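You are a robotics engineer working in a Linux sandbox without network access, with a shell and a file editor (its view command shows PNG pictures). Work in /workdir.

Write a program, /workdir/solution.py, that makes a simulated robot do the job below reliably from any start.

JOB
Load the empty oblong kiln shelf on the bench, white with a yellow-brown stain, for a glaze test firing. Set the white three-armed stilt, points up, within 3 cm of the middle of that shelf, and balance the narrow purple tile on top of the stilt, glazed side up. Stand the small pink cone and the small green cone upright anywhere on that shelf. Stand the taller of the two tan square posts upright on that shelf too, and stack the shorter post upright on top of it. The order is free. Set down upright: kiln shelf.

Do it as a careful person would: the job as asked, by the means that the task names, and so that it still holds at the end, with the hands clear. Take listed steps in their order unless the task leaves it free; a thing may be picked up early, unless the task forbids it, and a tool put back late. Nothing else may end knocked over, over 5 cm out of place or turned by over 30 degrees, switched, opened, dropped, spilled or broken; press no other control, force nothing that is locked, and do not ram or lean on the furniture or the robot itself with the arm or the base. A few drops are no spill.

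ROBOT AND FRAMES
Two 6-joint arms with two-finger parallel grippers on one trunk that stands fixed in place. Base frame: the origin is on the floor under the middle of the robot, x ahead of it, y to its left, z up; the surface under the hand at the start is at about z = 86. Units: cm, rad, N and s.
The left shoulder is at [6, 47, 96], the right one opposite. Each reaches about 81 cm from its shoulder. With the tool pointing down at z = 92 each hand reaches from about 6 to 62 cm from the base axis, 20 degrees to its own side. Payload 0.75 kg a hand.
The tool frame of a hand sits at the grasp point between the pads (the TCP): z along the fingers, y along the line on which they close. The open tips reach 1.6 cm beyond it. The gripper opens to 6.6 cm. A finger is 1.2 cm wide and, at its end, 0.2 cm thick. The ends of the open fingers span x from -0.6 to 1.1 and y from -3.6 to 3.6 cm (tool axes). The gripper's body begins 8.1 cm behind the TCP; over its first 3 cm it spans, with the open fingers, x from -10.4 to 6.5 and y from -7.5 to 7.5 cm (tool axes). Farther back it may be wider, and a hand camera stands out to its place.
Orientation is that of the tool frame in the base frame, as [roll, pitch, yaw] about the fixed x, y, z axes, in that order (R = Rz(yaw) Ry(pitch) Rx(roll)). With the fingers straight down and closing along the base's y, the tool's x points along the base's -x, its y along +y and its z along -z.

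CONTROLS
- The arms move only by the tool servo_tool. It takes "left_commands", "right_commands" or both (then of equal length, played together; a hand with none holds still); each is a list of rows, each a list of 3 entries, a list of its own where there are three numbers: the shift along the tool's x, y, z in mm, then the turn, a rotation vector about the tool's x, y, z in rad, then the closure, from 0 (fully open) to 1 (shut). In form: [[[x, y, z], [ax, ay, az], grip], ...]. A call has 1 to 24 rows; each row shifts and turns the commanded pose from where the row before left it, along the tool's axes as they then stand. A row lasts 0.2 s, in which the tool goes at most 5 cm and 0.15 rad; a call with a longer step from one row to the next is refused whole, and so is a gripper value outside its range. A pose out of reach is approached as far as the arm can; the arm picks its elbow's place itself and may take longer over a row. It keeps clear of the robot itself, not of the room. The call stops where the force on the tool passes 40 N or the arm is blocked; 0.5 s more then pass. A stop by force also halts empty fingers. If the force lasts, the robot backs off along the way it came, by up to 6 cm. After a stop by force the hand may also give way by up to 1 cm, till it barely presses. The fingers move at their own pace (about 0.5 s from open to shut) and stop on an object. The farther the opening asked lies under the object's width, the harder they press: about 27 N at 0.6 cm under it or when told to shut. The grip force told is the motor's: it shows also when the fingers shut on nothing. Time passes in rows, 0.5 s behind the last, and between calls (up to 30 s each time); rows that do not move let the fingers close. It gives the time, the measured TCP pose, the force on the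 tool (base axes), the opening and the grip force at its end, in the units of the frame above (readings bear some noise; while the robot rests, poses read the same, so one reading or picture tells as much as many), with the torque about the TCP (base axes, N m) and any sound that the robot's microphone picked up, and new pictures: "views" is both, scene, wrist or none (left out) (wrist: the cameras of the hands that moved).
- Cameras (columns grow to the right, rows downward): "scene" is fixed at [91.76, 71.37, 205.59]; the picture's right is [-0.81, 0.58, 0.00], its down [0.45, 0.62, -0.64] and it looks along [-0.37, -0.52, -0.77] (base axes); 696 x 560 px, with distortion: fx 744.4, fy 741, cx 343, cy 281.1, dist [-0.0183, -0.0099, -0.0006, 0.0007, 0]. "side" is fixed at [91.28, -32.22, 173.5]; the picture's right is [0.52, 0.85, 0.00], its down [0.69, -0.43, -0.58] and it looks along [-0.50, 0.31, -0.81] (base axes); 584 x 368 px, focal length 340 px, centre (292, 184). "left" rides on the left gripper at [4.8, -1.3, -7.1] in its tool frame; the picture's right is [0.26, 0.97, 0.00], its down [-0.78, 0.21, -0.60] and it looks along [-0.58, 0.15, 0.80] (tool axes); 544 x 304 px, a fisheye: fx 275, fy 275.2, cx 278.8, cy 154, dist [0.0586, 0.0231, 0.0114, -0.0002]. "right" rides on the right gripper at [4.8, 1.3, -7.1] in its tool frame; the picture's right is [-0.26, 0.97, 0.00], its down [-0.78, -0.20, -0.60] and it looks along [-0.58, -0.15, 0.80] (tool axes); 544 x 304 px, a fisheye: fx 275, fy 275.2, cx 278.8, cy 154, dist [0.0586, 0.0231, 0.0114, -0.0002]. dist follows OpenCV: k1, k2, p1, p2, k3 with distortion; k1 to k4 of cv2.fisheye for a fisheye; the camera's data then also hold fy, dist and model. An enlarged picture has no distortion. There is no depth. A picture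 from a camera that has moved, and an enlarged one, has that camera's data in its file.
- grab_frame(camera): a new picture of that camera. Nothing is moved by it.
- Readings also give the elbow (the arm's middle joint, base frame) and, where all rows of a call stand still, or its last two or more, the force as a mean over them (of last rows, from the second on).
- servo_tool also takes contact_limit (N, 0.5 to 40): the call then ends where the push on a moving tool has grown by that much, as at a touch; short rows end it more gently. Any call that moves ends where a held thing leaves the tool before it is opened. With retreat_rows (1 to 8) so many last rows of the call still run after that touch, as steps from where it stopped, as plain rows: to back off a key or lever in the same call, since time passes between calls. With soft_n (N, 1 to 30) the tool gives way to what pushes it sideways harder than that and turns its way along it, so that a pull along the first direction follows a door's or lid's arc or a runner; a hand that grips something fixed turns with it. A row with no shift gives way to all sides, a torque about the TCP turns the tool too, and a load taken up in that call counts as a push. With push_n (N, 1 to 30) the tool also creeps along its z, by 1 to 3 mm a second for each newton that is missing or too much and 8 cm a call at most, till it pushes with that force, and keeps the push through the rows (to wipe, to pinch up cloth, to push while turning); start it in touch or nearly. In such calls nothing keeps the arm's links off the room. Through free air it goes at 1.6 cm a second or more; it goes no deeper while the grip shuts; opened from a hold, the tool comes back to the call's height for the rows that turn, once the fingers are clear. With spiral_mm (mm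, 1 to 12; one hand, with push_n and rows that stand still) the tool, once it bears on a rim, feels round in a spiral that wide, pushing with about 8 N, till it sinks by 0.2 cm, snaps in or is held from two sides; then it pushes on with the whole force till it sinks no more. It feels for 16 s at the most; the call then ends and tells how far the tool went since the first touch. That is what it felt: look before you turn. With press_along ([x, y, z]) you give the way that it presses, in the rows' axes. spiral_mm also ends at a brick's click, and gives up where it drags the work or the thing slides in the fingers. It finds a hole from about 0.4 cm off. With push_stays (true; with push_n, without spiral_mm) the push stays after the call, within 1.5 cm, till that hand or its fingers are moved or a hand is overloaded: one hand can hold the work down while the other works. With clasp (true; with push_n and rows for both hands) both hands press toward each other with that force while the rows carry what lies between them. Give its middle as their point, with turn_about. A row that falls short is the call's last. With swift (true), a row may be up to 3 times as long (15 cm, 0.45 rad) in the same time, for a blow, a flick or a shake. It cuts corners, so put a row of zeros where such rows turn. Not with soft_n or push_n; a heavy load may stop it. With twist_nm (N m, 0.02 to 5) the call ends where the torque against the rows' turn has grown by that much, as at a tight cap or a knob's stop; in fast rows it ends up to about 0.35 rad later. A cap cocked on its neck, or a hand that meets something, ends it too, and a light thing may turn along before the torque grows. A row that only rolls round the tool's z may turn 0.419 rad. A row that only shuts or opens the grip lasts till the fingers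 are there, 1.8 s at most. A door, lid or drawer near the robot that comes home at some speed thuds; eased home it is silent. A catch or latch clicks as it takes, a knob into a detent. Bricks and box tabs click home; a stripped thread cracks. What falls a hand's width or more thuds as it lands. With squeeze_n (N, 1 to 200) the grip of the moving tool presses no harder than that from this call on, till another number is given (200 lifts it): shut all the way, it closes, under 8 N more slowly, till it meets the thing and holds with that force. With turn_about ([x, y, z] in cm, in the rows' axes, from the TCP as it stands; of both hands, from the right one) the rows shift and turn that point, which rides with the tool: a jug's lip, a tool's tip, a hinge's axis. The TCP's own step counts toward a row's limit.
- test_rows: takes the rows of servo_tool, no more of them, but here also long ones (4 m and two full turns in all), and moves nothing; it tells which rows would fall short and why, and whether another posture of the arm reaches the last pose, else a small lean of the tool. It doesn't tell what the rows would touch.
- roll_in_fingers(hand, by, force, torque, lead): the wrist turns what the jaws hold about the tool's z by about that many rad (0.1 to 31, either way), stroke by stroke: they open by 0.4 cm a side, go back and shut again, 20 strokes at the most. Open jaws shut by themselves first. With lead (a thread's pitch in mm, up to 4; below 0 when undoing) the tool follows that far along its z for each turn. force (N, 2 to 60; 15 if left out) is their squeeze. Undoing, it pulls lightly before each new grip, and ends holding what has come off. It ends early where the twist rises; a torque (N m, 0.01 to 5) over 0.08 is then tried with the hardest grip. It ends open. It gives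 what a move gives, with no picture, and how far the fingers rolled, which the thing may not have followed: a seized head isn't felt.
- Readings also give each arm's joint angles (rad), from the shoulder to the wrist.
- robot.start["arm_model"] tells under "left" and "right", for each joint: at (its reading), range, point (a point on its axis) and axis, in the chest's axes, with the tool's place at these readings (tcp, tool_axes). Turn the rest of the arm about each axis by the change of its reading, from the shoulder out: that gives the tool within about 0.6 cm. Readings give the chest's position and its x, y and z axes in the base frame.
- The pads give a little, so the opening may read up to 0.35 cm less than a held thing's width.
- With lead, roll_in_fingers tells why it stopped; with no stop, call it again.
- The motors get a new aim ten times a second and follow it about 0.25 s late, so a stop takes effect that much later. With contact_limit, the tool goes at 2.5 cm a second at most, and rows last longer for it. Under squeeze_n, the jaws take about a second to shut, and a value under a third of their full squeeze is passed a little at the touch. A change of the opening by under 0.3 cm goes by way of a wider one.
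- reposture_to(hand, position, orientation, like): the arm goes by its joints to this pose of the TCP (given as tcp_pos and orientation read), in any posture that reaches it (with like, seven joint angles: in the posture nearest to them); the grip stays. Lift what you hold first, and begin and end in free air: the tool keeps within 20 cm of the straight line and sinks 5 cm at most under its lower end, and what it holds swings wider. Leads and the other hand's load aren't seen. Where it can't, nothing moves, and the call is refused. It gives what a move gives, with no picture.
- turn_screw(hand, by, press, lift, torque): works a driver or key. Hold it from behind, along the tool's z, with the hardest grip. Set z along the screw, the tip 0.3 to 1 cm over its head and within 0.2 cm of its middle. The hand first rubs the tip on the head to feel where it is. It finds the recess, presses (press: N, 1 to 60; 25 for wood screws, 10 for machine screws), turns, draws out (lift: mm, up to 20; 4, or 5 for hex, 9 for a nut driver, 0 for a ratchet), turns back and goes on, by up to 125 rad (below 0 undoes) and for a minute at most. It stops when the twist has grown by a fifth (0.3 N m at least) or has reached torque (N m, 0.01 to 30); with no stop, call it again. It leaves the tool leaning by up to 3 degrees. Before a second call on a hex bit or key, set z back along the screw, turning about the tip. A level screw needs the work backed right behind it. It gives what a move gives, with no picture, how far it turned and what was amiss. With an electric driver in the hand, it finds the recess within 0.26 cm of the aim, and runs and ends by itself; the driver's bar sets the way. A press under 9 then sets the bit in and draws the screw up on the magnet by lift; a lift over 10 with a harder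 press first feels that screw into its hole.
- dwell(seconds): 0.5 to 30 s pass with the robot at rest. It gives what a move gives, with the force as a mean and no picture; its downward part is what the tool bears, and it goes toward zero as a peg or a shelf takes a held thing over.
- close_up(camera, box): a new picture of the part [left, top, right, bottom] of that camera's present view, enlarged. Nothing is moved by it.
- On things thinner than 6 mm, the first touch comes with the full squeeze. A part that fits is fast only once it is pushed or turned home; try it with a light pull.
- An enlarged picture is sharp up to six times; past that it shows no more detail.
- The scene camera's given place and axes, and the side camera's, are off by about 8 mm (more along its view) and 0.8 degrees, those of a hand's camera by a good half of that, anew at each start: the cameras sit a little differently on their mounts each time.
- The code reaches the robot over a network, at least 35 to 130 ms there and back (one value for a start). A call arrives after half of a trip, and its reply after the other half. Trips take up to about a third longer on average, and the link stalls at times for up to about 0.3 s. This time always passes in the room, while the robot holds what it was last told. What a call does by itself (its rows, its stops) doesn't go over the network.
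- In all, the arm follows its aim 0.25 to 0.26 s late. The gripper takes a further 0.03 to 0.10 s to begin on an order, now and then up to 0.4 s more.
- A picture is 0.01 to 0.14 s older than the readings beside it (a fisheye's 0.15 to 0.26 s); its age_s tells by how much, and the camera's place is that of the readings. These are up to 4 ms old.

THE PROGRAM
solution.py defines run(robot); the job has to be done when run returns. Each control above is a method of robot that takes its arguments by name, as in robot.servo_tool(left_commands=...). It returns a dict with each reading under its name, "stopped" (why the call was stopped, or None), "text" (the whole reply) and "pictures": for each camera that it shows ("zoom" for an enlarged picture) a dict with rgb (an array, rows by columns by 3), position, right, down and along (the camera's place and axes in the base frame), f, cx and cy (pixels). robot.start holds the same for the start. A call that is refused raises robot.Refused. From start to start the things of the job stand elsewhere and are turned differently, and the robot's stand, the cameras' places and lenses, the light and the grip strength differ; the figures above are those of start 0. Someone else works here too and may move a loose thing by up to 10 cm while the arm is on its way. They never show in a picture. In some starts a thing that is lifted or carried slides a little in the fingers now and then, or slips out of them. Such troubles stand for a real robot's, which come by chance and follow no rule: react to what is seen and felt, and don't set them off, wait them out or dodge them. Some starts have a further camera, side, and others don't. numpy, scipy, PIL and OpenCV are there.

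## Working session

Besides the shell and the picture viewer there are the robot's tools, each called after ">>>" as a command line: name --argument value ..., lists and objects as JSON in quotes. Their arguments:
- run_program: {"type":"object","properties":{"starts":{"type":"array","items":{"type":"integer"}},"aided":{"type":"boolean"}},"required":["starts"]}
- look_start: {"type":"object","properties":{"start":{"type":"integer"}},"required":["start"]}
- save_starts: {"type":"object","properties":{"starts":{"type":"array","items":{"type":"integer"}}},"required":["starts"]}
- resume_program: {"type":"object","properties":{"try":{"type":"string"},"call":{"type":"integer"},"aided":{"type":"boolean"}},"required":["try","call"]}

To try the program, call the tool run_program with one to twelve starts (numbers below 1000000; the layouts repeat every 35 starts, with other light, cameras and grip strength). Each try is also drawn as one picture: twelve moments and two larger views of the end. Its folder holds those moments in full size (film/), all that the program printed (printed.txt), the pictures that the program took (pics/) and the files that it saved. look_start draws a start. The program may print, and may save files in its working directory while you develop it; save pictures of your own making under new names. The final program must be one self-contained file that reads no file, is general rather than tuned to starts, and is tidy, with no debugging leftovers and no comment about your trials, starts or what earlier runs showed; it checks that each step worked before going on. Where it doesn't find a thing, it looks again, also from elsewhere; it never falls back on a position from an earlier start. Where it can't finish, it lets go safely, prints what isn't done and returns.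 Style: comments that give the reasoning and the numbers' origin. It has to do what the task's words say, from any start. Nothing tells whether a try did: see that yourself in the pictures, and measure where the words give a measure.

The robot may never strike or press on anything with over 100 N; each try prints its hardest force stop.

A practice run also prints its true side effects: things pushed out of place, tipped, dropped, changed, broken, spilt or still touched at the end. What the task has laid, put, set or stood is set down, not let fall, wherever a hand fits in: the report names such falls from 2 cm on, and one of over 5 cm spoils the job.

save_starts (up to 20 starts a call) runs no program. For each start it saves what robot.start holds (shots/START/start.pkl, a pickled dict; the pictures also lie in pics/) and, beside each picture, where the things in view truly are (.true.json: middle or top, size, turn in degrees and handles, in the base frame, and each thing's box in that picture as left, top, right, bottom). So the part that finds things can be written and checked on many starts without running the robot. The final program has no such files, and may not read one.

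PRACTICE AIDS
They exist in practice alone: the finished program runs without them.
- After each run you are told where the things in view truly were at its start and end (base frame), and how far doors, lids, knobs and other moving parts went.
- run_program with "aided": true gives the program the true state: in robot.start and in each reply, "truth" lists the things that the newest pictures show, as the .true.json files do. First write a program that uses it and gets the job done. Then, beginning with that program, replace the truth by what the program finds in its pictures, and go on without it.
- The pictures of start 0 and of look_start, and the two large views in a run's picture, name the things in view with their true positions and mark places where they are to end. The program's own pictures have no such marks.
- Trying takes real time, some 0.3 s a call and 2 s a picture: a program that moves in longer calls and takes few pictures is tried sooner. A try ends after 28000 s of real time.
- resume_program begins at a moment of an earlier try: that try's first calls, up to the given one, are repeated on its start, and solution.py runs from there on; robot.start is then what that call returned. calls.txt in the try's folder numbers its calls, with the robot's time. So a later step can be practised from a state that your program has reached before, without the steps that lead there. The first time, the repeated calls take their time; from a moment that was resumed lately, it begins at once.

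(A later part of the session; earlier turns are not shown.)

```bash
cd /workdir; cat dev/pA_job.py
```

```text
# ---------------------------------------------------------------------------
# The job
# ---------------------------------------------------------------------------

TRAVEL_SPEED, CARRY_SPEED = 22.0, 11.0      # cm/s
# Between the fingers a thing can slide along the tool's x and z and swing about its y, little else.
IN_THE_HAND = [0.8, 0.15, 0.8, 0.03, 0.25, 0.03]
SLIDES = list(itertools.product((0, 0.5, 1.1, 1.8, 2.5), (-0.5, -0.25, 0, 0.25, 0.5)))      # cm down, rad of swing
MASSES = {"tile": 0.06, "tall post": 0.3, "short post": 0.13}       # kg, as fired clay of that size weighs
# Vantage points high over the strip of loose things: reach, bearing inward, heading beside it, lean.
VANTAGES = [(38, 0.75, 0, 0.2), (45, 0.95, -0.9, 0.5), (58, 0.6, 0.2, 0.6), (44, 0.3, 0.8, 0.3),
            (52, 1.05, 0, 0.3), (33, 0.2, 0, 0), (33, 1.15, -0.6, 0)]


def vantage(arm, reach, bearing, heading, lean, height=106):
    """The posture with the tool that far out from the shoulder; angles count toward the other arm."""
    inward = -np.sign(arm.chain.shoulder[1])
    place = arm.chain.shoulder[:2] + reach * np.array([np.cos(bearing), inward * np.sin(bearing)])
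    return arm.chain.backward(pose(tool_turn(inward * (bearing + heading), lean), [*place, height]))


def parked(arm):
    """High and to the side, short of the bench's edge, where the arm hides nothing."""
    return vantage(arm, 27, -1.0, 0, 0, 116)


class Job:
    def __init__(self, robot):
        self.world = World(robot)
        self.arms = [Arm(robot, "left"), Arm(robot, "right")]
        self.held = None        # the plan for the thing in the hand
        self.attempt = None     # the arm at work, and the posture that it is making for
        self.given_up = set()   # things that even the hands' cameras did not find

    def travel(self, arm, goal):
        legs = free_path(self.world, arm, goal)
        if legs is None:
            raise Trouble(f"the {arm.name} arm has no free way")
        for leg in legs:
            arm.follow(leg, TRAVEL_SPEED)

    def park(self, arm):
        """Up and in first, then round."""
        goal = parked(arm)
        if not arm.in_step:
            arm.get_in_step()
        if np.abs(arm.q - goal).max() > 0.15:
            drawn_in = np.r_[arm.q[0], goal[1:]]
            if self.world.clutter is None:
                arm.follow(between(arm.q, drawn_in), TRAVEL_SPEED)
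            else:
                self.travel(arm, drawn_in)
            arm.follow(between(arm.q, goal), TRAVEL_SPEED)

    def calibrate(self, arm):
        """Looks from high up till three postures have told the arm's errors."""
        arm.open_to(OPEN)
        for place in VANTAGES:
            self.travel(arm, vantage(arm, *place))
            self.world.look(arm)
            if len(arm.sightings) >= 3:
                return
        raise Trouble(f"the {arm.name} hand's camera can't tell where it is")

    def hunt(self, name):
        """Looks for a missing thing with the hands' cameras: where it was, behind the posts as the scene
        camera sees them, then all over the bench and the shelf."""
        world, eye = self.world, self.world.scene_frame[:3, 3]
        points = [world.things[name][:3, 3]] * 2 if name in world.things else []
        for post in filter(world.knows, ("tall post", "short post")):
            top = apply(world.things[post], 0.7 * SHAPES[post].height * UP)
            points.append(top + (top - eye) * (top[2] - BENCH_Z) / (eye[2] - top[2]))
        points += [np.array([35, y, BENCH_Z]) for y in (44, 22, 0, -22, -44)]
        points += [apply(world.shelf, [x, 0, SHELF_HEIGHT]) for x in (-15, 15)]
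        eyes = []
        for point in points:
            point = np.r_[point[:2], world.ground(point)]
            arm, goal = viewpoint(world, self.arms, point, eyes[-1:])
            if arm is None:
                continue
            self.park(self.arms[arm is self.arms[0]])
            self.attempt = (arm, goal)
            arm.open_to(OPEN)
            self.travel(arm, goal)
            view = world.look(arm)
            eyes.append(view.frame[:3, 3])
            if world.search(view, name, world.places(name, point, 20), [UPRIGHT] + FALLEN[name]):
                return
        self.given_up.add(name)

    def watch(self, arm):
        """A look from the hand, which corrects the things in and near it. Any that has been moved is trouble.

        Gives the names of the things that it confirmed.
        """
        world = self.world
        view, carried, seen = world.look(arm, self.held), [], []
        if self.held is not None:
            self.check_hold()
            self.refit_held(view)
            carried = [(SHAPES[self.held.name], self.in_hand())]
        for name, before in sorted(world.things.items(), key=lambda item: -item[1][2, 3]):
            if world.knows(name) and not world.loaded(name) and np.linalg.norm((before - arm.tool())[:2, 3]) < 14:
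                seen += [name] * world.refresh(view, name, carried=carried)
                if not world.knows(name) or np.linalg.norm((world.things[name] - before)[:3, 3]) > 1.2:
                    raise Trouble(f"the {name} is not where it was")
        return seen

    def open_for(self, arm, name, frame, grasp):
        """As wide as the neighbours allow, so that a hand that strays doesn't brush the thing."""
        def cost(spare):
            tools = (frame @ grasp.tool)[None]
            return access_cost(self.world, arm, name, frame, tools, opening(grasp.width, spare))[0] + 1 / spare
        arm.open_to(opening(grasp.width, min((ROOM_TO_LEAVE, ROOM_TO_PICK, 1.2), key=cost)))

    def pick(self, plan):
        world, arm, name, grasp = self.world, plan.arm, plan.name, plan.grasp

        def short_of(distance):
            tool = world.things[name] @ grasp.tool
            way = (withdrawn(name, world.things[name], tool) - tool)[:3, 3]
            return shifted(tool, way * min(distance / np.linalg.norm(way), 1))

        self.attempt = (arm, arm.posture(short_of(0)))
        planned = world.things[name]
        self.open_for(arm, name, planned, grasp)
        self.travel(arm, arm.posture(short_of(np.inf)))
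        seen = self.watch(arm)
        self.check_grasp(plan, planned)
        arm.move(short_of(np.inf))
        arm.move(short_of(1.8), within=0.25)
        seen += self.watch(arm)
        self.check_grasp(plan, planned)
        if name not in seen:
            raise Trouble(f"the {name} does not show from here")
        arm.move(short_of(0), 3.0, 0.15, 4)
        tool = arm.tool()
        arm.open_to(0)
        # The pads give by up to 0.35 cm.
        if not -0.5 < arm.gap - grasp.width < 0.3:
            raise Trouble(f"the fingers did not close on the {name}")
        self.held = plan._replace(grasp=Grasp(inverse(world.things.pop(name)) @ tool, grasp.width))
        arm.load = MASSES.get(name, 0.0)
        arm.move(shifted(tool, LIFT * UP), 4.0)

    def check_grasp(self, plan, planned):
        """A grasp was chosen for one pose of the thing, and may not suit a much corrected one."""
        if displacement(plan.name, self.world.things[plan.name], planned) > 1.5:
            raise Trouble(f"the {plan.name} lies otherwise than it seemed")

    def in_hand(self):
        """Where the held thing is."""
        return self.held.arm.tool() @ inverse(self.held.grasp.tool)

    def refit_held(self, view):
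        """Sees how the thing now sits in the fingers."""
        _, arm, name, grasp, _ = self.held
        axes = arm.tool() @ pose(np.eye(3), PINCH)

        def fit(depth, swing):
            change = pose(rot([0, swing, 0]), -depth * axes[2, :3] * [1, 0, 1])
            return fit_thing(view, name, axes @ change @ inverse(axes) @ self.in_hand(), (), IN_THE_HAND, axes)

        # A post that has slid along itself still fits with its long edges, so only a near-perfect fit ends the search.
        best = fit(0, 0)
        if best.quality < 0.95 and best.share > 0.3:
            rivals = [fit(depth, swing) for depth, swing in SLIDES if depth < 1 or "post" in name]
            best = better(best, rivals, max(0.04, 0.8 - best.quality))
        # Where the fingers hide most of it, a fit can drift; then only a clear gain counts.
        unmoved = fit_thing(view, name, self.in_hand(), reaches=())
        if best.quality > max(STILL_THERE, unmoved.quality + (0.02 if best.share > 0.3 else 0.35)):
            self.held = self.held._replace(grasp=Grasp(inverse(best.frame) @ arm.tool(), grasp.width))

    def check_hold(self):
        """Fingers that have closed farther than the thing allows have lost it."""
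        arm, name = self.held.arm, self.held.name
        if arm.gap < self.held.grasp.width - 0.6:
            self.world.things[name], self.held, arm.load = self.world.at_rest(name, self.in_hand()), None, 0.0
            self.world.lost.add(name)
            raise Trouble(f"the {name} has slipped out")

    def reroute(self, anywhere):
        """Plans anew for the thing as it sits in the fingers; failing all else, to a spare place.

        Tells whether there is a way.
        """
        world, (_, arm, name, grasp, _), start = self.world, self.held, self.in_hand()

        def move(goals):
            return best_put(world, arm, name, start, (grasp.tool[None], np.array([grasp.width]), np.zeros(1)), goals)

        plan = None if anywhere else plan_thing(world, self.arms, name, start, move)
        if plan is None or np.isinf(plan.cost):
            plan = move(spare_goals(world, name, start))
        if np.isfinite(plan.cost):
            self.held = plan
        return np.isfinite(plan.cost)

    def carry(self):
        """To over the goal. At the top of a climb, a look tells whether the thing still hangs as high."""
        for stop in (True, False):
            _, arm, name, grasp, goal = self.held
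            path, _ = carry_path(self.world, arm, name, grasp, self.in_hand(), goal)
            if path is None:
                raise Trouble(f"the way for the {name} is barred")
            heights = (arm.tool(path) @ inverse(grasp.tool))[:, 2, 3]
            top = (heights > heights.max() - 0.1).argmax()
            stop = stop and heights[top] > heights[0] + 5
            arm.follow(path[:top + 1] if stop else path, CARRY_SPEED, 2)
            self.watch(arm)
            if not stop:
                break

    def put(self, anywhere=False):
        world, arm, name = self.world, self.held.arm, self.held.name
        self.watch(arm)
        if not self.reroute(anywhere):
            self.set_down()
            return
        goal = self.held.goal
        # A goal on another thing follows that thing as the pictures correct it.
        support = SUPPORT[name] if on_support(name, goal) else None
        seat = goal if support is None else inverse(world.things[support]) @ goal

        def place():
            return seat if support is None else world.things[support] @ seat

        def over(height):
            tool = shifted(place(), height * UP) @ self.held.grasp.tool
            ground = gap_between(hand_shape(round(arm.gap, 1)), tool[None], grounds(world))[0]
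            if arm.posture(tool)[2] < 0.63 or ground < -0.5:
                raise Trouble(f"the {name} has shifted too far in the fingers")
            return tool

        self.attempt = (arm, arm.posture(over(0)))
        self.carry()
        arm.move(over(hover_height(name, goal)), within=0.3)
        if support is not None:
            arm.move(over(1.6), 3.0, 0.2)
            self.watch(arm)
            arm.move(over(1.6), 3.0, 0.2)
        arm.move(over(0.5), 3.0, 0.2)
        arm.move(over(-0.06), 1.5, 0.15, 2)
        self.check_hold()
        self.release(place())
        self.watch(arm)

    def set_down(self):
        """Lowers a thing that has nowhere to go till it stands on what is under it, and lets go."""
        arm, name, frame = self.held.arm, self.held.name, self.in_hand()
        lower = np.array([shifted(frame, -depth * UP) for depth in np.arange(0, 30, 0.1)])
        frame = lower[(gap_between(SHAPES[name], lower, self.world.solids() + grounds(self.world)) < 0).argmax()]
        arm.move(frame @ self.held.grasp.tool, 3.0, 0.2)
        self.release(frame)

    def release(self, frame):
        _, arm, name, grasp, _ = self.held
        self.open_for(arm, name, frame, grasp)
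        self.held, arm.load = None, 0.0
        self.world.note(name, self.world.at_rest(name, frame))
        arm.move(withdrawn(name, frame, arm.tool()), 5.0, 1.0)

    def next_plan(self):
        world = self.world
        for name in THINGS:
            if not world.knows(name) or world.done(name) or world.loaded(name):
                continue
            # What belongs on another thing waits for that, unless it is in that thing's way.
            support = SUPPORT.get(name)
            if support is None or world.done(support) or world.knows(support) and world.loaded(support):
                plan = plan_thing(world, self.arms, name, world.things[name],
                                  functools.partial(plan_move, world, self.arms, name))
                if np.isfinite(plan.cost):
                    return plan
        return None

    def step(self):
        """Does the next thing that is to be done; False if there is none."""
        world, self.attempt = self.world, None
        if self.held is not None:
            self.put()
            return True
        for arm in self.arms:
            self.park(arm)
        if world.wood_map is None:
            world.map_bench()
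        for arm in self.arms:
            if len(arm.sightings) < 3:
                self.calibrate(arm)
                self.park(arm)
        world.survey()
        # What is missing is found first, as a hand might run into it.
        self.given_up = {name for name in self.given_up if not world.knows(name)}
        for name in THINGS:
            if not world.knows(name) and name not in self.given_up:
                self.hunt(name)
        for arm in self.arms:
            self.park(arm)
        plan = self.next_plan()
        if plan is not None:
            self.pick(plan)
        return plan is not None

    def recover(self):
        """After trouble: lifts a thing that is still held clear, else opens a low hand and raises it."""
        if self.attempt is not None:
            self.attempt[0].mishaps.append(self.attempt[1])
            self.attempt = None
        if self.held is not None:
            arm = self.held.arm
            arm.send(arm.rest_rows(3))
            self.check_hold()
            if not arm.in_step:
                arm.move(shifted(arm.tool(), LIFT * UP), 4.0, 1.0)
                arm.get_in_step()
            return
        for arm in self.arms:
            if arm.grip == 1:
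                arm.open_to(arm.gap + 1.6)
            rise = min(102 - apply(arm.tool(), PINCH)[2], 7)
            if rise > 0:
                way = UP - arm.tool()[:3, 2]
                arm.move(shifted(arm.tool(), rise * way / way[2]), 5.0, 1.0)


def run(robot):
    job = Job(robot)

    def tried(action):
        """The action's result, or None after trouble, from which the arms are then freed."""
        try:
            return action()
        except (Trouble, robot.Refused) as trouble:
            print(f"Looking again, as {trouble}.")
        for _ in range(3):
            with contextlib.suppress(Trouble, robot.Refused):
                return job.recover()

    # The job takes twelve steps; the rest are for troubles.
    for _ in range(45):
        if tried(job.step) is False:
            break
    for action in (lambda: job.put(anywhere=True), job.set_down):
        if job.held is not None:
            tried(action)
    for arm in job.arms:
        tried(functools.partial(job.park, arm))
    left = [name for name in THINGS if not job.world.done(name)]
    print("Not done: " + ", ".join(left) + "." if left else "The shelf is loaded.")
```

```bash
cd /workdir; cat dev/slides.py; cat dev/show.py; cat dev/an22.py; cat dev/ed.py; grep -il "fault" runs/*/* 2>/dev/null | grep -v pkl | head
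```

```text
import re,glob,sys,numpy as np
for f in sorted(sum((glob.glob(f'/workdir/runs/{a}*/log.txt') for a in sys.argv[1:]),[])):
    name=None;k=0;last=None
    for l in open(f):
        if 'PLAN' in l: name=l.split('PLAN')[1][:7];k=0
        m=re.search(r'look \w+ (v\d+)',l)
        if m: v=m[1]
        if 'in hand' in l:
            k+=1
            a,b=[np.array(x.split(),float) for x in re.findall(r'\[(.*?)\]',l)[:2]]
            if np.linalg.norm(a)>0.35 or np.linalg.norm(b)>5 or float(re.search(r'q(\d\.\d+)',l)[1])<0.6 and float(re.search(r' s(\d\.\d+)',l)[1])>0.3: print(f.split('/')[-2],v,name,k,l[17:150].rstrip())
from devu import *
ims=[overlay(sys.argv[1],int(n)) for n in sys.argv[2:]]
ims=[cv2.resize(i,(480,int(480*i.shape[0]/i.shape[1])),interpolation=cv2.INTER_AREA) if len(ims)>2 else i for i in ims]
h=max(i.shape[0] for i in ims); w=max(i.shape[1] for i in ims)
save(sheet([np.pad(i,((0,h-i.shape[0]),(0,w-i.shape[1]),(0,0))) for i in ims],min(3,len(ims))))
from devu import *
cv2.setNumThreads(1)
class R: pass
def setup(s):
    d,T=shot(s); r=R(); r.start=d; w=World(r); w.shelf=T.pop('shelf'); w.things=dict(T)
    w.clutter=Clutter.__new__(Clutter); w.clutter.aside=pickle.load(open('/workdir/dev/clutter.pkl','rb'))[s]
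    arms=[Arm(r,h) for h in ('left','right')]
    for a in arms: a.q=parked(a)
    return w,arms
def lean(p,f): 
    t=f@p.grasp.tool; return int(round(np.arcsin(-t[2,0])/DEG))
if __name__=='__main__':
  mode=sys.argv[1]
  for s in map(int,sys.argv[2:]):
    w,arms=setup(s); out=[]; t=time.time(); n=0; tot=0; rng=np.random.default_rng(s+ord(mode[-1]))
    for name in THINGS:
        if len(mode)>1: w.things[name]=w.things[name]@flat_pose(0,0,0,rng.uniform(-1,1)*(0.15 if name=='tile' else 3))
    while not all(map(w.done,THINGS)) and n<14:
        n+=1
        for name in THINGS:
            if w.done(name) or name in SUPPORT and not w.done(SUPPORT[name]): continue
            if mode[0]=='F' and FALLEN[name] and name not in w.__dict__.setdefault('fell',[]):
                w.fell.append(name)
                for k in range(50):
                    f=w.things[name]; f=flat_pose(*(f[:2,3]+[2,0]+rng.normal(0,3,2)),86,rng.uniform(0,7))@FALLEN[name][rng.integers(len(FALLEN[name]))]
                    if gap_between(SHAPES[name],f[None],w.solids(name)+grounds(w)[1:])[0]>1: w.things[name]=f; break
            p=plan_thing(w,arms,name,w.things[name],functools.partial(plan_move,w,arms,name))
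            if np.isfinite(p.cost): break
            out.append(name[:4]+':X')
        else: out.append('STUCK'); break
        f=w.things[name]; p.arm.gap=opening(p.grasp.width,ROOM_TO_PICK)
        if free_path(w,p.arm,p.arm.posture(withdrawn(name,f,f@p.grasp.tool))) is None: out.append('NOWAY')
        q,c=carry_path(w,p.arm,name,p.grasp,shifted(f,LIFT*UP),p.goal); h=(p.arm.tool(q)@inverse(p.grasp.tool))[:,2,3].max()-max(SHELF_Z,p.goal[2,3])
        w.things[name]=w.at_rest(name,p.goal); assert 0.5<p.goal[2,2]<0.95 or displacement(name,p.goal,w.things[name])<0.02,(name,p.goal,w.things[name]); fin=w.done(name); tot+=p.cost
        p.arm.q=p.arm.posture(withdrawn(name,p.goal,p.goal@p.grasp.tool)); pk=parked(p.arm)
        if free_path(w,p.arm,np.r_[p.arm.q[0],pk[1:]]) is None: out.append('NOWAYOUT')
        p.arm.q=pk
        out.append(f"{name[:2]}{'' if fin else '>'} {p.arm.name[0]} {p.cost:.0f} L{lean(p,p.goal)}"+(f'/{lean(p,f)}' if f[2,2]<0.5 else '')+(f" e{q[-1,2]:.2f}" if q[-1,2]<0.85 else '')+(f" h{h:.0f}" if h>2.6 else ''))
    print(s,'|'.join(out),'T%.0f %ds'%(tot,time.time()-t),flush=True)
def sub(p,*pairs):
    p='/workdir/dev/'+p; s=open(p).read()
    for a,b in pairs:
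        assert a in s,(p,a); s=s.replace(a,b)
    open(p,'w').write(s)
def between(p,a,b,new):
    p='/workdir/dev/'+p; s=open(p).read(); i=s.index(a); j=len(s) if b is None else s.index(b,i+1)
    open(p,'w').write(s[:i]+new+s[j:])
runs/005_start0/solution.py
runs/005_start12/solution.py
runs/005_start26/solution.py
runs/005_start3/solution.py
runs/006_start11/solution.py
runs/006_start20/solution.py
runs/006_start21/solution.py
runs/006_start29/solution.py
runs/006_start31/solution.py
runs/006_start7/solution.py
```

```bash
cd /workdir; for r in 012 014 015 018; do timeout 100 python3 dev/slides.py $r; done | cut -c1-200 | head -80; ls runs/018_start1888
```

```text
012_start142 v017  tile 5 2  q1.00 s0.40 u0.93 [ 0.34  0.16 -0.52] [ 0.06 -1.04 -0.5 ] gap 1.78 (62.50 -24.49 94.12 y151 t1.5)
012_start142 v024  pink c 1  q0.93 s0.45 u0.85 [-0.05 -0.04 -0.51] [  5.43 -25.68  -0.57] gap 2.5 (28.84 -22.92 88.13 y-96 t26.3)
012_start142 v039  pink c 1  q0.96 s0.44 u0.65 [ 0.05 -0.   -0.71] [  4.96 -24.09   0.67] gap 2.5 (28.93 -22.59 88.23 y-92 t32.2)
012_start142 v064  short  3  q0.97 s0.46 u0.57 [ 0.33 -0.01  0.33] [0.03 2.37 0.87] gap 3.73 (59.98 -8.79 101.00 y-46 t2.2)
012_start216 v042  tall p 2  q0.97 s0.78 u0.63 [ 0.88 -0.01  1.12] [-0.36 -1.68 -0.04] gap 4.14 (66.68 31.46 88.63 y75 t2.0)
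012_start216 v049  short  3  q0.91 s0.71 u0.70 [0.2  0.02 0.01] [-0.24  6.82 -0.13] gap 3.73 (65.92 31.95 101.40 y-15 t6.9)
012_start253 v024  pink c 1  q0.88 s0.36 u0.54 [ 0.28 -0.1  -0.18] [-1.35 10.85  0.79] gap 2.48 (30.06 -17.44 87.66 y-27 t10.6)
012_start253 v025  pink c 2  q0.97 s0.68 u0.94 [-0.22 -0.01  0.01] [ 0.77 -8.08 -0.15] gap 2.48 (54.45 -3.58 89.87 y45 t7.6)
012_start364 v034  green  2  q0.91 s0.67 u0.37 [ 0.34 -0.08 -0.7 ] [-1.57  9.89  0.73] gap 2.52 (44.55 -29.89 89.43 y-6 t12.1)
012_start364 v048  short  2  q0.99 s0.63 u0.43 [ 1.15 -0.01  1.86] [ 0.48 -0.17  2.04] gap 3.72 (42.65 19.53 99.42 y55)
014_start1000 v035  green  2  q0.94 s0.70 u0.89 [ 0.13  0.03 -0.08] [-0.88  7.01  0.84] gap 2.5 (56.23 -12.57 89.91 y-150 t7.4)
014_start1037 v033  green  2  q0.96 s0.58 u0.91 [ 0.31  0.03 -0.45] [-0.86  4.56 -0.56] gap 2.48 (64.08 -6.75 90.03 y46 t4.6)
014_start1148 v034  green  1  q0.91 s0.74 u0.68 [ 0.17 -0.06 -0.37] [ 1.11 -1.71  1.55] gap 3.29 (44.16 -45.78 87.79 y-155 t1.8)
014_start1148 v041  tall p 2  q0.88 s0.61 u0.12 [1.02 0.27 0.26] [-3.26  0.13  1.98] gap 4.28 (55.72 0.13 89.27 y-44 t3.4)
014_start1185 v044  short  2  q0.96 s0.83 u0.69 [-0.01  0.02  0.41] [-0.28  0.54 -0.16] gap 3.72 (37.37 22.15 100.82 y-25 t0.8)
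014_start1222 v047  short  2  q0.99 s0.73 u0.51 [0.22 0.02 0.34] [-0.49  1.87 -0.34] gap 3.73 (60.66 32.70 101.10 y154 t2.2)
014_start1259 v010  stilt  1  q1.00 s0.15 u0.17 [ 0.39  0.04 -0.15] [ 0.4   0.39 -0.48] gap 1.1 (31.31 7.36 87.74 y12 t0.8)
014_start1259 v011  stilt  2  q0.95 s0.14 u0.51 [ 0.11  0.02 -0.11] [-0.76  5.13  0.16] gap 1.1 (51.70 7.45 90.07 y150 t5.3)
014_start1333 v044  short  2  q0.99 s0.78 u0.49 [0.21 0.01 0.84] [0.28 2.06 0.08] gap 3.74 (45.29 17.29 100.35 y61 t2.5)
014_start1370 v010  stilt  1  q1.00 s0.08 u0.35 [-0.34  0.03  0.14] [-0.53 -2.   -1.03] gap 1.07 (27.88 10.55 87.65 y10 t2.1)
014_start1370 v030  green  1  q0.97 s0.71 u0.86 [ 0.13  0.05 -0.3 ] [-1.    5.74 -0.04] gap 2.49 (37.16 -20.42 87.93 y175 t5.6)
014_start1407 v026  pink c 1  q0.99 s0.66 u0.49 [0.05 0.1  0.22] [ 1.03 -5.44  0.13] gap 2.45 (32.77 -47.62 87.47 y102 t5.8)
014_start1407 v027  pink c 2  q0.97 s0.69 u0.79 [0.14 0.01 0.31] [-3.   13.53  0.71] gap 2.45 (62.53 -34.96 89.70 y16 t14.3)
014_start1407 v039  tall p 2  q0.84 s0.57 u0.19 [0.97 0.04 0.39] [-0.26 24.83 -1.8 ] gap 4.2 (57.32 6.80 89.78 y-44 t24.8)
015_start1444 v037  green  2  q0.97 s0.78 u0.90 [ 0.15  0.03 -0.24] [1.63 4.51 2.86] gap 3.28 (72.52 -36.57 90.67 y-78 t4.7)
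015_start1444 v042  tall p 1  q1.00 s0.70 u0.28 [1.97 0.03 1.94] [0.3  1.86 0.64] gap 4.13 (37.31 -0.32 86.06 y42 t1.0)
015_start1444 v054  short  4  q0.97 s0.76 u0.93 [ 0.05 -0.06  0.01] [-0.02 -7.04  2.13] gap 3.74 (69.36 -28.64 99.84 y14 t7.1)
015_start1481 v043  tall p 1  q1.00 s0.66 u0.33 [ 1.33 -0.06  0.95] [ 0.52  0.56 -1.07] gap 4.15 (32.77 16.81 86.56 y46 t1.9)
015_start1555 v045  green  2  q0.96 s0.65 u0.92 [ 0.31  0.06 -0.36] [-1.98  8.34 -0.65] gap 2.48 (61.98 -8.19 90.71 y-163 t8.4)
015_start1592 v036  tile 5 1  q0.94 s0.45 u0.24 [-0.33  0.2   0.27] [-1.19 -0.81 -2.73] gap 1.82 (41.40 -9.48 88.32 y84 t1.0)
015_start1629 v013  stilt  2  q0.84 s0.15 u0.40 [-0.15  0.16  0.4 ] [-0.65  1.31  0.22] gap 1.07 (58.52 25.48 90.24 y30 t1.8)
015_start1629 v045  short  2  q0.97 s0.73 u0.59 [ 0.15 -0.    0.48] [ 0.35  2.82 -0.39] gap 3.72 (57.32 49.08 101.16 y-1 t3.0)
015_start1666 v028  pink c 1  q0.95 s0.76 u0.32 [-0.48  0.03  0.45] [-4.35  0.35 -6.67] gap 3.28 (24.93 -8.87 87.98 y35 t0.9)
015_start1666 v029  pink c 2  q0.93 s0.78 u0.75 [ 0.17 -0.03  0.13] [ 0.32  6.12 -0.51] gap 3.27 (51.73 5.72 89.94 y60 t6.3)
015_start1666 v035  green  2  q0.95 s0.62 u0.92 [ 0.32  0.09 -0.34] [-2.02  7.84 -0.4 ] gap 3.26 (57.74 1.23 90.55 y136 t8.2)
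015_start1666 v048  short  2  q1.00 s0.70 u0.62 [ 0.17 -0.02  0.52] [0.78 4.28 0.31] gap 3.72 (54.98 35.45 101.07 y-13 t4.3)
015_start1703 v042  tall p 2  q0.98 s0.80 u0.33 [0.46 0.   0.51] [-0.48 -0.37  0.3 ] gap 4.15 (57.48 7.47 89.88 y45)
015_start1703 v047  short  1  q1.00 s0.77 u0.57 [1.53 0.   1.51] [ 0.04 -1.4   0.18] gap 3.76 (41.44 18.76 86.08 y25 t1.5)
015_start1740 v033  green  2  q0.98 s0.70 u0.95 [ 0.13  0.02 -0.11] [-0.95  5.78  0.64] gap 2.51 (66.28 -42.75 90.54 y-0 t5.9)
015_start1814 v013  stilt  1  q0.70 s0.07 u0.19 [-0.42  0.06  0.15] [-0.3  -3.2  -0.02] gap 1.09 (30.77 24.03 88.46 y62 t3.4)
015_start1814 v020  tile 4 1  q1.00 s0.44 u0.95 [-0.42 -0.02  0.26] [-1.41 -0.15  0.58] gap 1.81 (40.12 1.32 87.95 y117 t1.4)
015_start1814 v041  green  2  q0.97 s0.67 u0.93 [ 0.33  0.03 -0.26] [-1.07  8.68 -0.26] gap 2.49 (63.05 -3.87 90.47 y-164 t9.0)
015_start1814 v053  short  2  q0.99 s0.76 u0.45 [0.24 0.   0.42] [0.1  2.08 0.48] gap 3.73 (56.33 25.94 101.09 y-5 t2.5)
015_start1851 v013  stilt  3  q1.00 s0.10 u0.35 [-0.28  0.04  0.41] [ 0.39  9.87 -1.03] gap 1.06 (63.29 13.26 89.72 y166 t10.3)
018_start1592 v018  tile 5 1  q0.98 s0.38 u0.54 [-0.35 -0.06  0.22] [ 1.29 -0.79  0.88] gap 1.8 (41.01 -9.27 88.05 y80 t0.9)
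018_start1814 v018  tile 5 1  q1.00 s0.46 u0.98 [-0.37 -0.    0.2 ] [-1.02 -0.35  0.4 ] gap 1.81 (40.03 1.39 87.92 y117 t1.0)
018_start1814 v024  tile 7 1  q0.99 s0.34 u0.59 [-0.08 -0.2  -0.34] [-0.38  0.41  0.04] gap 1.8 (40.88 3.78 88.62 y-180)
018_start1814 v054  short  2  q0.99 s0.78 u0.48 [ 1.1  -0.03  1.8 ] [ 0.49  0.74 -1.09] gap 3.7 (56.46 25.98 99.51 y-4 t1.3)
018_start1888 v030  pink c 2  q0.97 s0.68 u0.85 [ 0.14  0.03 -0.09] [-0.8   7.45  0.5 ] gap 2.48 (52.97 -11.59 90.47 y30 t7.6)
018_start1888 v050  short  1  q0.98 s0.80 u0.38 [0.62 0.05 1.43] [-0.16  1.29 -0.01] gap 3.74 (38.44 39.06 86.67 y35 t1.2)
018_start1925 v026  pink c 2  q0.93 s0.79 u0.87 [ 0.24  0.08 -0.55] [1.28 2.51 2.88] gap 3.29 (59.82 -9.81 90.87 y-63 t2.4)
018_start1925 v049  short  1  q0.99 s0.86 u0.50 [ 0.03 -0.03  2.16] [-0.67 -0.01  0.15] gap 3.72 (38.98 38.91 86.07 y75)
018_start1962 v046  short  2  q1.00 s0.72 u0.61 [0.44 0.01 0.19] [0.21 0.83 0.02] gap 3.69 (54.60 -8.14 101.74 y-40)
018_start2036 v031  green  2  q0.96 s0.79 u0.88 [ 0.28  0.07 -0.33] [0.5  5.82 1.2 ] gap 3.29 (62.07 -9.22 90.66 y-47 t5.7)
018_start2073 v019  tile 4 2  q0.93 s0.47 u0.34 [-0.6   0.12  0.63] [-1.66 12.44 -2.01] gap 1.79 (59.35 12.75 90.91 y167 t12.7)
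018_start2073 v020  tile 4 3  q0.97 s0.40 u0.87 [ 0.71 -0.07 -0.48] [ 1.32 -8.    2.81] gap 1.79 (57.61 12.13 91.72 y162 t7.8)
018_start2147 v020  tile 4 4  q0.99 s0.34 u0.94 [ 0.37 -0.05  0.28] [ 1.81 30.51  2.38] gap 1.79 (59.00 -13.03 88.00 y11 t30.8)
018_start2147 v038  green  1  q0.99 s0.59 u0.88 [ 0.01 -0.07 -0.12] [-0.15  5.56  0.71] gap 2.49 (34.64 -24.14 88.09 y-5 t5.7)
calls.txt
film
film.png
joints.pkl
log.txt
pics
printed.txt
solution.py
v001.pkl
v002.pkl
v003.pkl
v004.pkl
v005.pkl
v006.pkl
v007.pkl
v008.pkl
v009.pkl
v010.pkl
v011.pkl
v012.pkl
v013.pkl
v014.pkl
v015.pkl
v016.pkl
v017.pkl
v018.pkl
v019.pkl
v020.pkl
v021.pkl
v022.pkl
v023.pkl
v024.pkl
v025.pkl
v026.pkl
v027.pkl
v028.pkl
v029.pkl
v030.pkl
v031.pkl
v032.pkl
v033.pkl
v034.pkl
v035.pkl
v036.pkl
v037.pkl
v038.pkl
v039.pkl
v040.pkl
v041.pkl
v042.pkl
v043.pkl
v044.pkl
v045.pkl
v046.pkl
v047.pkl
v048.pkl
v049.pkl
v050.pkl
v051.pkl
v052.pkl
v053.pkl
v054.pkl
v055.pkl
v056.pkl
v057.pkl
v058.pkl
v059.pkl
v060.pkl
v061.pkl
v062.pkl
```

```bash
cd /workdir; grep -n "" runs/018_start1888/log.txt | sed -n '25,75p' | cut -c1-210; echo; awk '/PLAN tile/{f=1} /PLAN pink/{f=0} f' runs/018_start2147/log.txt | cut -c1-210 | head -70
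```

```text
25:  87.7   scene v007 c43
26:  87.7 PLAN stilt 3.8 9s left (32.05 9.81 86.00 y77) -> (59.74 6.13 88.20 y15) lean 35 at [-1.05  1.82  0.48] c43
27:  98.5   gap 3.6 -> 3.61 c44
28: 107.8   look left v008 c49 was off [-0.02 -0.1   0.11] [-0.48  0.31  0.09] deg sd 0.01 
29: 107.8    check stilt True q0.96 s0.98 [ 0.08 -0.04  0.  ] [ 0.  -0.   0.1] 
30: 107.8   move left [28.47  8.62 91.98] first None miss [ 0.2   0.16 -0.11] 0.7 deg calls 0 lead [0. 0. 0. 0. 0. 0.]
31: 112.7   move left [29.61  8.98 88.19] first [ 0.13 -0.15  0.24] miss [ 0.02 -0.07  0.07] 0.2 deg calls 2 lead [-1.  3. -6.  0.  5. -2.]
32: 113.5   look left v009 c53 was off [-0.   -0.    0.02] [-0.04  0.05  0.08] deg sd 0.01 
33: 113.5    check stilt True q0.95 s0.76 [0.08 0.06 0.  ] [-0.    0.    0.49] 
34: 119.0   move left [30.21  9.18 86.48] first [-0.09 -0.02  0.15] miss [0.04 0.04 0.05] 0.2 deg calls 3 lead [-0. -1. -3. -2.  0.  4.]
35: 120.4   gap 0 -> 1.11 c57
36: 122.6       TRUTH stilt [32.3  7.9 89.5] y-43.0 t1 foot 88.2
37: 122.6   move left [30.17  9.14 88.73] first [0.09 0.07 0.06] miss [0.09 0.07 0.06] 0.1 deg calls 1 lead [-0. -0. -1. -1.  0.  2.]
38: 123.3   look left v010 c60 was off [0.03 0.01 0.  ] [ 0.02  0.04 -0.01] deg sd 0.01 
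39: 123.3    in hand q0.98 s0.16 u0.98 [-0.  0. -0.] [0. 0. 0.] gap 1.11 (32.10 9.76 88.33 y78)
40: 123.3    check tall post True q0.99 s0.41 [-0.39 -0.22  0.  ] [ 0.    0.   -0.05] 
41: 123.3  replan stilt 3.5 8s left False -> (59.18 5.55 88.20 y15) lean 35 at [-1.1   1.85  0.43] c60
42: 137.2       TRUTH stilt [41.6  0.1 89.9] y-79.0 t49 foot 86.0
43: 141.0       TRUTH stilt [49.5  0.  92.1] y-134.0 t114 foot 87.8
44: 141.0   follow left 11.0 miss [ 0.05 -0.06 -0.19] q [ 0.82  0.71  0.92 -0.11  0.94  0.27]
45: 141.8   look left v011 c64 was off [-0.06 -0.   -0.06] [ 0.29 -0.01 -0.11] deg sd 0.02 
46: 141.8    in hand q0.59 s0.15 u0.51 [-0.  0. -0.] [0. 0. 0.] gap 1.11 (53.35 -0.27 94.56 y26)
47: 146.1       TRUTH stilt [54.5  7.7 89.9] y-160.0 t152 foot 86.9
48: 146.1   follow left 11.0 miss [-0.03  0.   -0.23] q [ 0.62  0.75  0.99  0.18  0.83 -0.24]
49: 146.9   look left v012 c67 was off [-0.   -0.02 -0.02] [ 0.3   0.06 -0.06] deg sd 0.02 
50: 146.9    in hand q0.59 s0.13 u0.29 [-0.  0. -0.] [0. 0. 0.] gap 1.1 (59.20 5.46 90.74 y15)
51: 146.9   move left [57.64  7.06 90.93] first None miss [-0.02  0.09 -0.24] 0.1 deg calls 0 lead [-0. -0. -0. -0.  0.  0.]
52: 150.5       TRUTH stilt [54.4  8.  89.6] y-164.0 t172 foot 87.8
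53: 152.8       TRUTH stilt [54.3  8.2 89.4] y-165.0 t180 foot 88.2
54: 152.8   move left [57.64  7.06 89.13] first [-0.14  0.07 -0.58] miss [-0.03 -0.11  0.12] 0.5 deg calls 3 lead [ 1. 14. -5. -5. 12.  5.]
55: 156.9   move left [57.64  7.06 88.57] first [-0.25  0.04 -0.42] miss [-0.1   0.01 -0.44] 0.4 deg calls 3 lead [ 1. 13.  2. -1. 12. -1.]
56: 158.4   gap 3.6 -> 3.54 c74
57: 161.4   move left [56.22  8.18 93.98] first [ 0.19 -0.15  0.54] miss [ 0.19 -0.15  0.54] 0.8 deg calls 1 lead [ 1.  6.  1. -1.  6. -1.]
58: 162.1   look left v013 c77 was off [-0.03  0.    0.02] [-0.1  -0.02  0.05] deg sd 0.02 
59: 162.1    search stilt False 2.4s
60: 162.1    check stilt False q0.23 s0.90 [0. 0. 0.] [0. 0. 0.] LOST
61: 162.1 TROUBLE the stilt is not where it was c77
62: 169.3   move left [ 54.48   9.77 100.54] first [ 0.06 -0.15  0.24] miss [ 0.06 -0.15  0.24] 0.4 deg calls 1 lead [ 0.  3.  1. -0.  3. -0.]
63: 177.3   scene v014 c81
64: 177.3   scene v015 c82 [59.18  5.55 90.2 ]
65: 177.3    search stilt False 0.7s
66: 177.3    check stilt False q0.16 s1.00 [0. 0. 0.] [0. 0. 0.] LOST
67: 177.3    search stilt False 1.6s
68: 177.3    search stilt False 3.0s
69: 184.8   gap 6.6 -> 6.59 c83
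70: 193.4   look left v016 c87 was off [-0.01 -0.01 -0.02] [ 0.   -0.08  0.07] deg sd 0.02 
71: 193.4    search stilt False 2.8s
72: 207.1   gap 6.6 -> 6.59 c90
73: 216.1   look right v017 c94 was off [-0.05  0.03  0.04] [ 0.06  0.02 -0.01] deg sd 0.02 
74: 216.1    search stilt False 4.0s
75: 231.4   gap 6.6 -> 6.59 c97

 139.2 PLAN tile 4.9 2s right (28.35 -17.26 86.00 y18) -> (59.92 -12.43 89.37 y14) lean 28 at [-4.8   0.    0.43] c70
 143.3   gap 4.3 -> 4.29 c71
 151.7   look right v015 c76 was off [-0.01  0.04  0.  ] [ 0.06 -0.06  0.01] deg sd 0.02 
 151.7    check pink cone True q0.94 s1.00 [-0.  0.  0.] [-0.    0.   -0.77] 
 151.7    check tile True q0.99 s1.00 [ 0.04  0.01 -0.  ] [-0.    0.    0.03] 
 151.7   move right [ 22.53 -19.18  91.93] first None miss [0.04 0.08 0.28] 0.6 deg calls 0 lead [ 0.  0. -0. -0. -0.  0.]
 155.6   move right [ 23.42 -18.89  88.17] first [-0.03 -0.02  0.08] miss [-0.03 -0.02  0.08] 0.2 deg calls 1 lead [ 0.  0. -0. -0. -0.  0.]
 156.3   look right v016 c79 was off [-0.02  0.01  0.03] [-0.02  0.07  0.01] deg sd 0.04 
 156.3    check pink cone True q0.93 s0.78 [ 0.02 -0.02  0.  ] [-0.    0.    0.52] 
 156.3    check tile True q0.93 s1.00 [ 0.01  0.01 -0.  ] [ 0.   -0.   -0.03] 
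 160.4   move right [ 23.85 -18.74  86.43] first [-0.01 -0.03  0.08] miss [-0.01 -0.03  0.08] 0.2 deg calls 1 lead [ 0.  0. -0. -0. -0.  0.]
 161.8   gap 0 -> 1.79 c81
 163.9       TRUTH tile [ 28.7 -16.8  88.5] y-161.0 t1 foot 87.9
 163.9   move right [ 23.86 -18.71  88.65] first [-0.01  0.06  0.24] miss [-0.01  0.06  0.24] 0.6 deg calls 1 lead [ 0.  0. -0. -0. -0.  0.]
 164.7   look right v017 c84 was off [-0.01 -0.01 -0.04] [-0.01  0.08  0.01] deg sd 0.02 
 164.7    in hand q0.95 s0.42 u0.93 [-0. -0. -0.] [0. 0. 0.] gap 1.79 (28.43 -17.24 88.01 y18)
 164.7    check pink cone True q0.95 s0.83 [0.01 0.   0.  ] [-0.    0.   -0.67] 
 164.7  replan tile 2.8 1s right False -> (59.92 -12.43 89.37 y14) lean 28 at [-4.78  0.03  0.35] c84
 172.8       TRUTH tile [ 51.7 -13.2  94.5] y-164.0 t4 foot 93.4
 172.8   follow right 11.0 miss [-0.01  0.03  0.2 ] q [ 0.78  0.3   1.58 -0.33  0.82  0.63]
 173.5   look right v018 c87 was off [-0.06  0.    0.07] [-0.03 -0.1   0.01] deg sd 0.01 
 173.5    in hand q0.95 s0.41 u0.32 [-0.09  0.03  0.17] [ 0.36  2.92 -0.17] gap 1.79 (51.57 -13.68 93.86 y15 t3.2)
 177.8       TRUTH tile [ 60.  -11.9  92.9] y-165.0 t1 foot 92.3
 177.8   follow right 11.0 miss [0.02 0.01 0.16] q [ 0.69  0.53  1.29 -0.31  0.8   0.55]
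 178.6   look right v019 c90 was off [ 0.07 -0.02 -0.01] [-0.02 -0.04  0.01] deg sd 0.02 
 178.6    in hand q0.96 s0.34 u0.94 [ 0. -0.  0.] [0. 0. 0.] gap 1.79 (59.99 -12.42 92.33 y14)
 178.6   move right [ 55.13 -13.67  92.92] first None miss [-0.07 -0.01  0.13] 0.2 deg calls 0 lead [ 0.  0. -0. -0. -0.  0.]
 182.0       TRUTH tile [ 60.1 -11.9  91.5] y-165.0 t1 foot 90.9
 182.0   move right [ 55.13 -13.67  91.42] first [-0.08  0.07  0.07] miss [-0.08  0.07  0.07] 0.3 deg calls 1 lead [ 0.  0. -0. -0. -0.  0.]
 182.8   look right v020 c93 was off [-0.03 -0.    0.02] [ 0.01 -0.02  0.  ] deg sd 0.02 
 182.8    in hand q0.99 s0.34 u0.94 [ 0.37 -0.05  0.28] [ 1.81 30.51  2.38] gap 1.79 (59.00 -13.03 88.00 y11 t30.8)
 188.2       TRUTH tile [ 60.  -11.7  92.1] y-165.0 t8 foot 90.5
 192.0       TRUTH tile [ 59.7 -11.8  93. ] y-164.0 t18 foot 90.2
 195.9       TRUTH tile [ 59.2 -11.7  94.5] y-163.0 t30 foot 90.2
 195.9   move right [ 55.05 -13.64  91.88] first [-0.04 -0.16 -0.08] miss [-0.04 -0.16 -0.08] 0.3 deg calls 3 lead [ 0.  0. -0. -0. -0.  0.]
 197.9       TRUTH tile [ 59.1 -11.7  93.2] y-162.0 t30 foot 88.9
 200.2       TRUTH tile [ 59.2 -12.   93.2] y-163.0 t30 foot 89.0
 200.2   move right [ 55.05 -13.64  90.78] first [ 0.04 -0.17  0.13] miss [-0.05  0.12  0.03] 0.2 deg calls 3 lead [-1. -3.  2.  3.  7. -3.]
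 201.4       TRUTH tile [ 59.3 -11.9  92.9] y-163.0 t30 foot 88.7
 202.5   move right [ 55.05 -13.64  90.22] first None miss [-0.06 -0.06 -0.11] 0.4 deg calls 2 lead [ 1. -2.  3.  5.  9. -5.]
 203.9       TRUTH tile [ 60.2 -11.   89.9] y-169.0 t1 foot 89.4
 203.9   gap 4.3 -> 4.31 c102
 207.1   move right [ 51.98 -14.54  95.85] first [-0.02 -0.01  0.1 ] miss [-0.02 -0.01  0.1 ] 0.4 deg calls 1 lead [ 0. -1.  1.  3.  4. -2.]
 207.9   look right v021 c105 was off [-0.02 -0.04 -0.08] [-0.08 -0.05  0.07] deg sd 0.02 
 207.9    check tile True q0.99 s1.00 [ 0.36  0.91 -0.07] [-0.44 -0.59 -3.26] 
 221.5   scene v022 c110
 221.5 PLAN tile 4.0 0s right (60.28 -11.53 89.30 y11) -> (59.92 -12.43 89.37 y14) lean 28 at [-4.8   0.    0.43] c110
 221.5   gap 4.3 -> 4.31 c110
 230.7   look right v023 c114 was off [0.03 0.02 0.09] [ 0.09  0.1  -0.05] deg sd 0.01 
 230.7    check tile True q0.98 s1.00 [-0.21 -0.03 -0.  ] [-0.    0.    0.01] 
 230.7   move right [ 53.98 -12.73  95.19] first None miss [-0.27  0.12  0.14] 0.5 deg calls 0 lead [ 0. -0.  0.  0.  1. -0.]
 234.6   move right [ 54.92 -12.56  91.43] first [-0.06  0.1   0.11] miss [-0.06  0.1   0.11] 0.4 deg calls 1 lead [ 0. -0.  0.  0.  0. -0.]
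 235.4   look right v024 c117 was off [-0.02  0.02  0.02] [-0.02  0.01  0.01] deg sd 0.02 
 235.4    check tile True q0.98 s1.00 [-0.06  0.02  0.07] [ 0.46  0.57 -0.08] 
 238.8   move right [ 55.3  -12.46  89.8 ] first [-0.02  0.1  -0.01] miss [-0.02  0.1  -0.01] 0.2 deg calls 1 lead [ 0. -0.  0.  0.  0. -0.]
 240.1   gap 0 -> 1.81 c119
 242.3       TRUTH tile [ 60.2 -11.2  91.9] y-168.0 t1 foot 91.3
 243.4       TRUTH tile [ 60.3 -11.1  92.5] y-168.0 t0 foot 91.9
 243.4   move right [ 55.31 -12.56  92.11] first [0.03 0.18 0.42] miss [-0.01  0.04 -0.16] 0.1 deg calls 2 lead [  1.  -0. -10.  -0.   8.   1.]
 244.2   look right v025 c123 was off [ 0.03 -0.03 -0.06] [ 0.01  0.   -0.03] deg sd 0.01 
 244.2    in hand q0.94 s0.42 u0.46 [-0.09 -0.09 -0.07] [ 1.11 -0.54 -1.22] gap 1.81 (60.13 -11.60 91.97 y12 t1.7)
 244.2  replan tile 1.4 0s right False -> (59.92 -12.43 89.37 y14) lean 27 at [-4.85 -0.02  0.34] c123
 247.6       TRUTH tile [ 60.1 -12.   92.9] y-166.0 t1 foot 92.3
 247.6   follow right 11.0 miss [-0.02  0.07  0.09] q [ 0.68  0.57  1.21 -0.24  0.89  0.51]
 248.4   look right v026 c126 was off [-0.01 -0.02 -0.  ] [ 0.01 -0.02  0.02] deg sd 0.01 
 248.4    in hand q0.96 s0.42 u0.94 [-0. -0. -0.] [0. 0. 0.] gap 1.81 (59.95 -12.50 92.38 y14)
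 248.4   move right [ 55.22 -13.66  92.81] first None miss [-0.02  0.03  0.07] 0.5 deg calls 0 lead [ 1. -0. -5. -0.  4.  0.]
 252.0       TRUTH tile [ 60.1 -12.   91.5] y-166.0 t1 foot 90.9
 252.0   move right [ 55.22 -13.66  91.31] first [-0.05  0.09  0.02] miss [-0.05  0.09  0.02] 0.2 deg calls 1 lead [ 0. -0. -2. -0.  2.  0.]
 252.8   look right v027 c129 was off [-0.01  0.04  0.02] [-0.03 -0.04  0.04] deg sd 0.02 
```

```bash
cd /workdir; cat dev/devu.py; OMP_NUM_THREADS=1 timeout 100 python3 dev/show.py 018_start1888 10 11 12
```

```text
import sys; sys.path.insert(0,'/workdir/dev')
from lib import *
import pickle,time,json,glob
np.set_printoptions(precision=2,suppress=True,linewidth=170)
NAMES={'kiln stilt':'stilt','liner tile':'tile','firing cone':'pink cone','guard cone':'green cone','kiln post':'tall post','short kiln post':'short post'}
def truth_poses(things):
    o={}
    for t in things:
        if t['name']=='half kiln shelf' and 'top' in t: o['shelf']=flat_pose(*t['top'][:2],86,t['yaw']*DEG)
        if t['name'] in NAMES:
            F=flat_pose(*t['centre'][:2],t['foot_top_z'][0],t['yaw']*DEG)
            if t['name']=='kiln stilt': F=F@flat_pose(-0.59,0,0,0)
            o[NAMES[t['name']]]=F
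    return o
def shot(s):
    d=pickle.load(open(f'/workdir/shots/{s}/start.pkl','rb')); tt=[]
    for f in glob.glob(f'/workdir/shots/{s}/pics/*.true.json'): tt+=json.load(open(f))['things']
    return d,truth_poses(tt)
def draw(view,shape,frame,im,col=(0,255,0)):
    p=view.project(apply(frame,shape.points[shape.visible(apply(inverse(frame),view.frame[:3,3]))]))
    for q in p.clip(-1e4,1e4): cv2.circle(im,(int(q[0]*8),int(q[1]*8)),6,col,-1,cv2.LINE_AA,3)
def u8(v): return np.ascontiguousarray(v.rgb.clip(0,255).astype(np.uint8))
def save(im,f='/workdir/dev/v.png'): cv2.imwrite(f,im[...,::-1])
def sheet(ims,n):
    ims=list(ims)+[np.zeros_like(ims[0])]*(-len(ims)%n)
    return np.vstack([np.hstack(ims[i:i+n]) for i in range(0,len(ims),n)])
SETS=(5,7,11,19,20,21,29,31,32)
def load_set(s):
    D=pickle.load(open(f'/workdir/dev/set{s}.pkl','rb'))
    for v in [D['scene'],D['whole']]+D['wrist']: v.rgb=v.rgb.astype(np.float32); v.smooth=blur(v.rgb,0.8); v.wood=wood_tone(v) if v.shows(v.project(plane_grid(26,50,-60,60,86,0.7))).sum()>50 else None
    return D
def load_view(run,n):
    d=pickle.load(open(glob.glob(f'/workdir/runs/{run}')[0]+'/v%03d.pkl'%n,'rb')); v=View.__new__(View)
    v.rgb=cv2.imdecode(d['rgb'],1).astype(np.float32); v.size=np.array(v.rgb.shape[1::-1]); v.smooth=blur(v.rgb,0.8)
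    v.usable=np.unpackbits(d['usable'])[:v.size.prod()].reshape(v.rgb.shape[:2])>0
    for k in ('frame','focal','centre','lens','dist','wood'): setattr(v,k,d[k])
    return v,d
def overlay(run,n):
    v,d=load_view(run,n); im=u8(v)
    for k,f in d['things'].items(): draw(v,SHAPES[k],f,im)
    if d['held']: draw(v,SHAPES[d['held'][0]],d['held'][1],im,(255,0,0))
    cv2.putText(im,str(n),(5,20),0,0.7,(255,255,0),2); return im
def load_pic(path):
    d=json.load(open(path+'.json')); d['rgb']=cv2.imread(path+'.png')[...,::-1].copy(); return d
```

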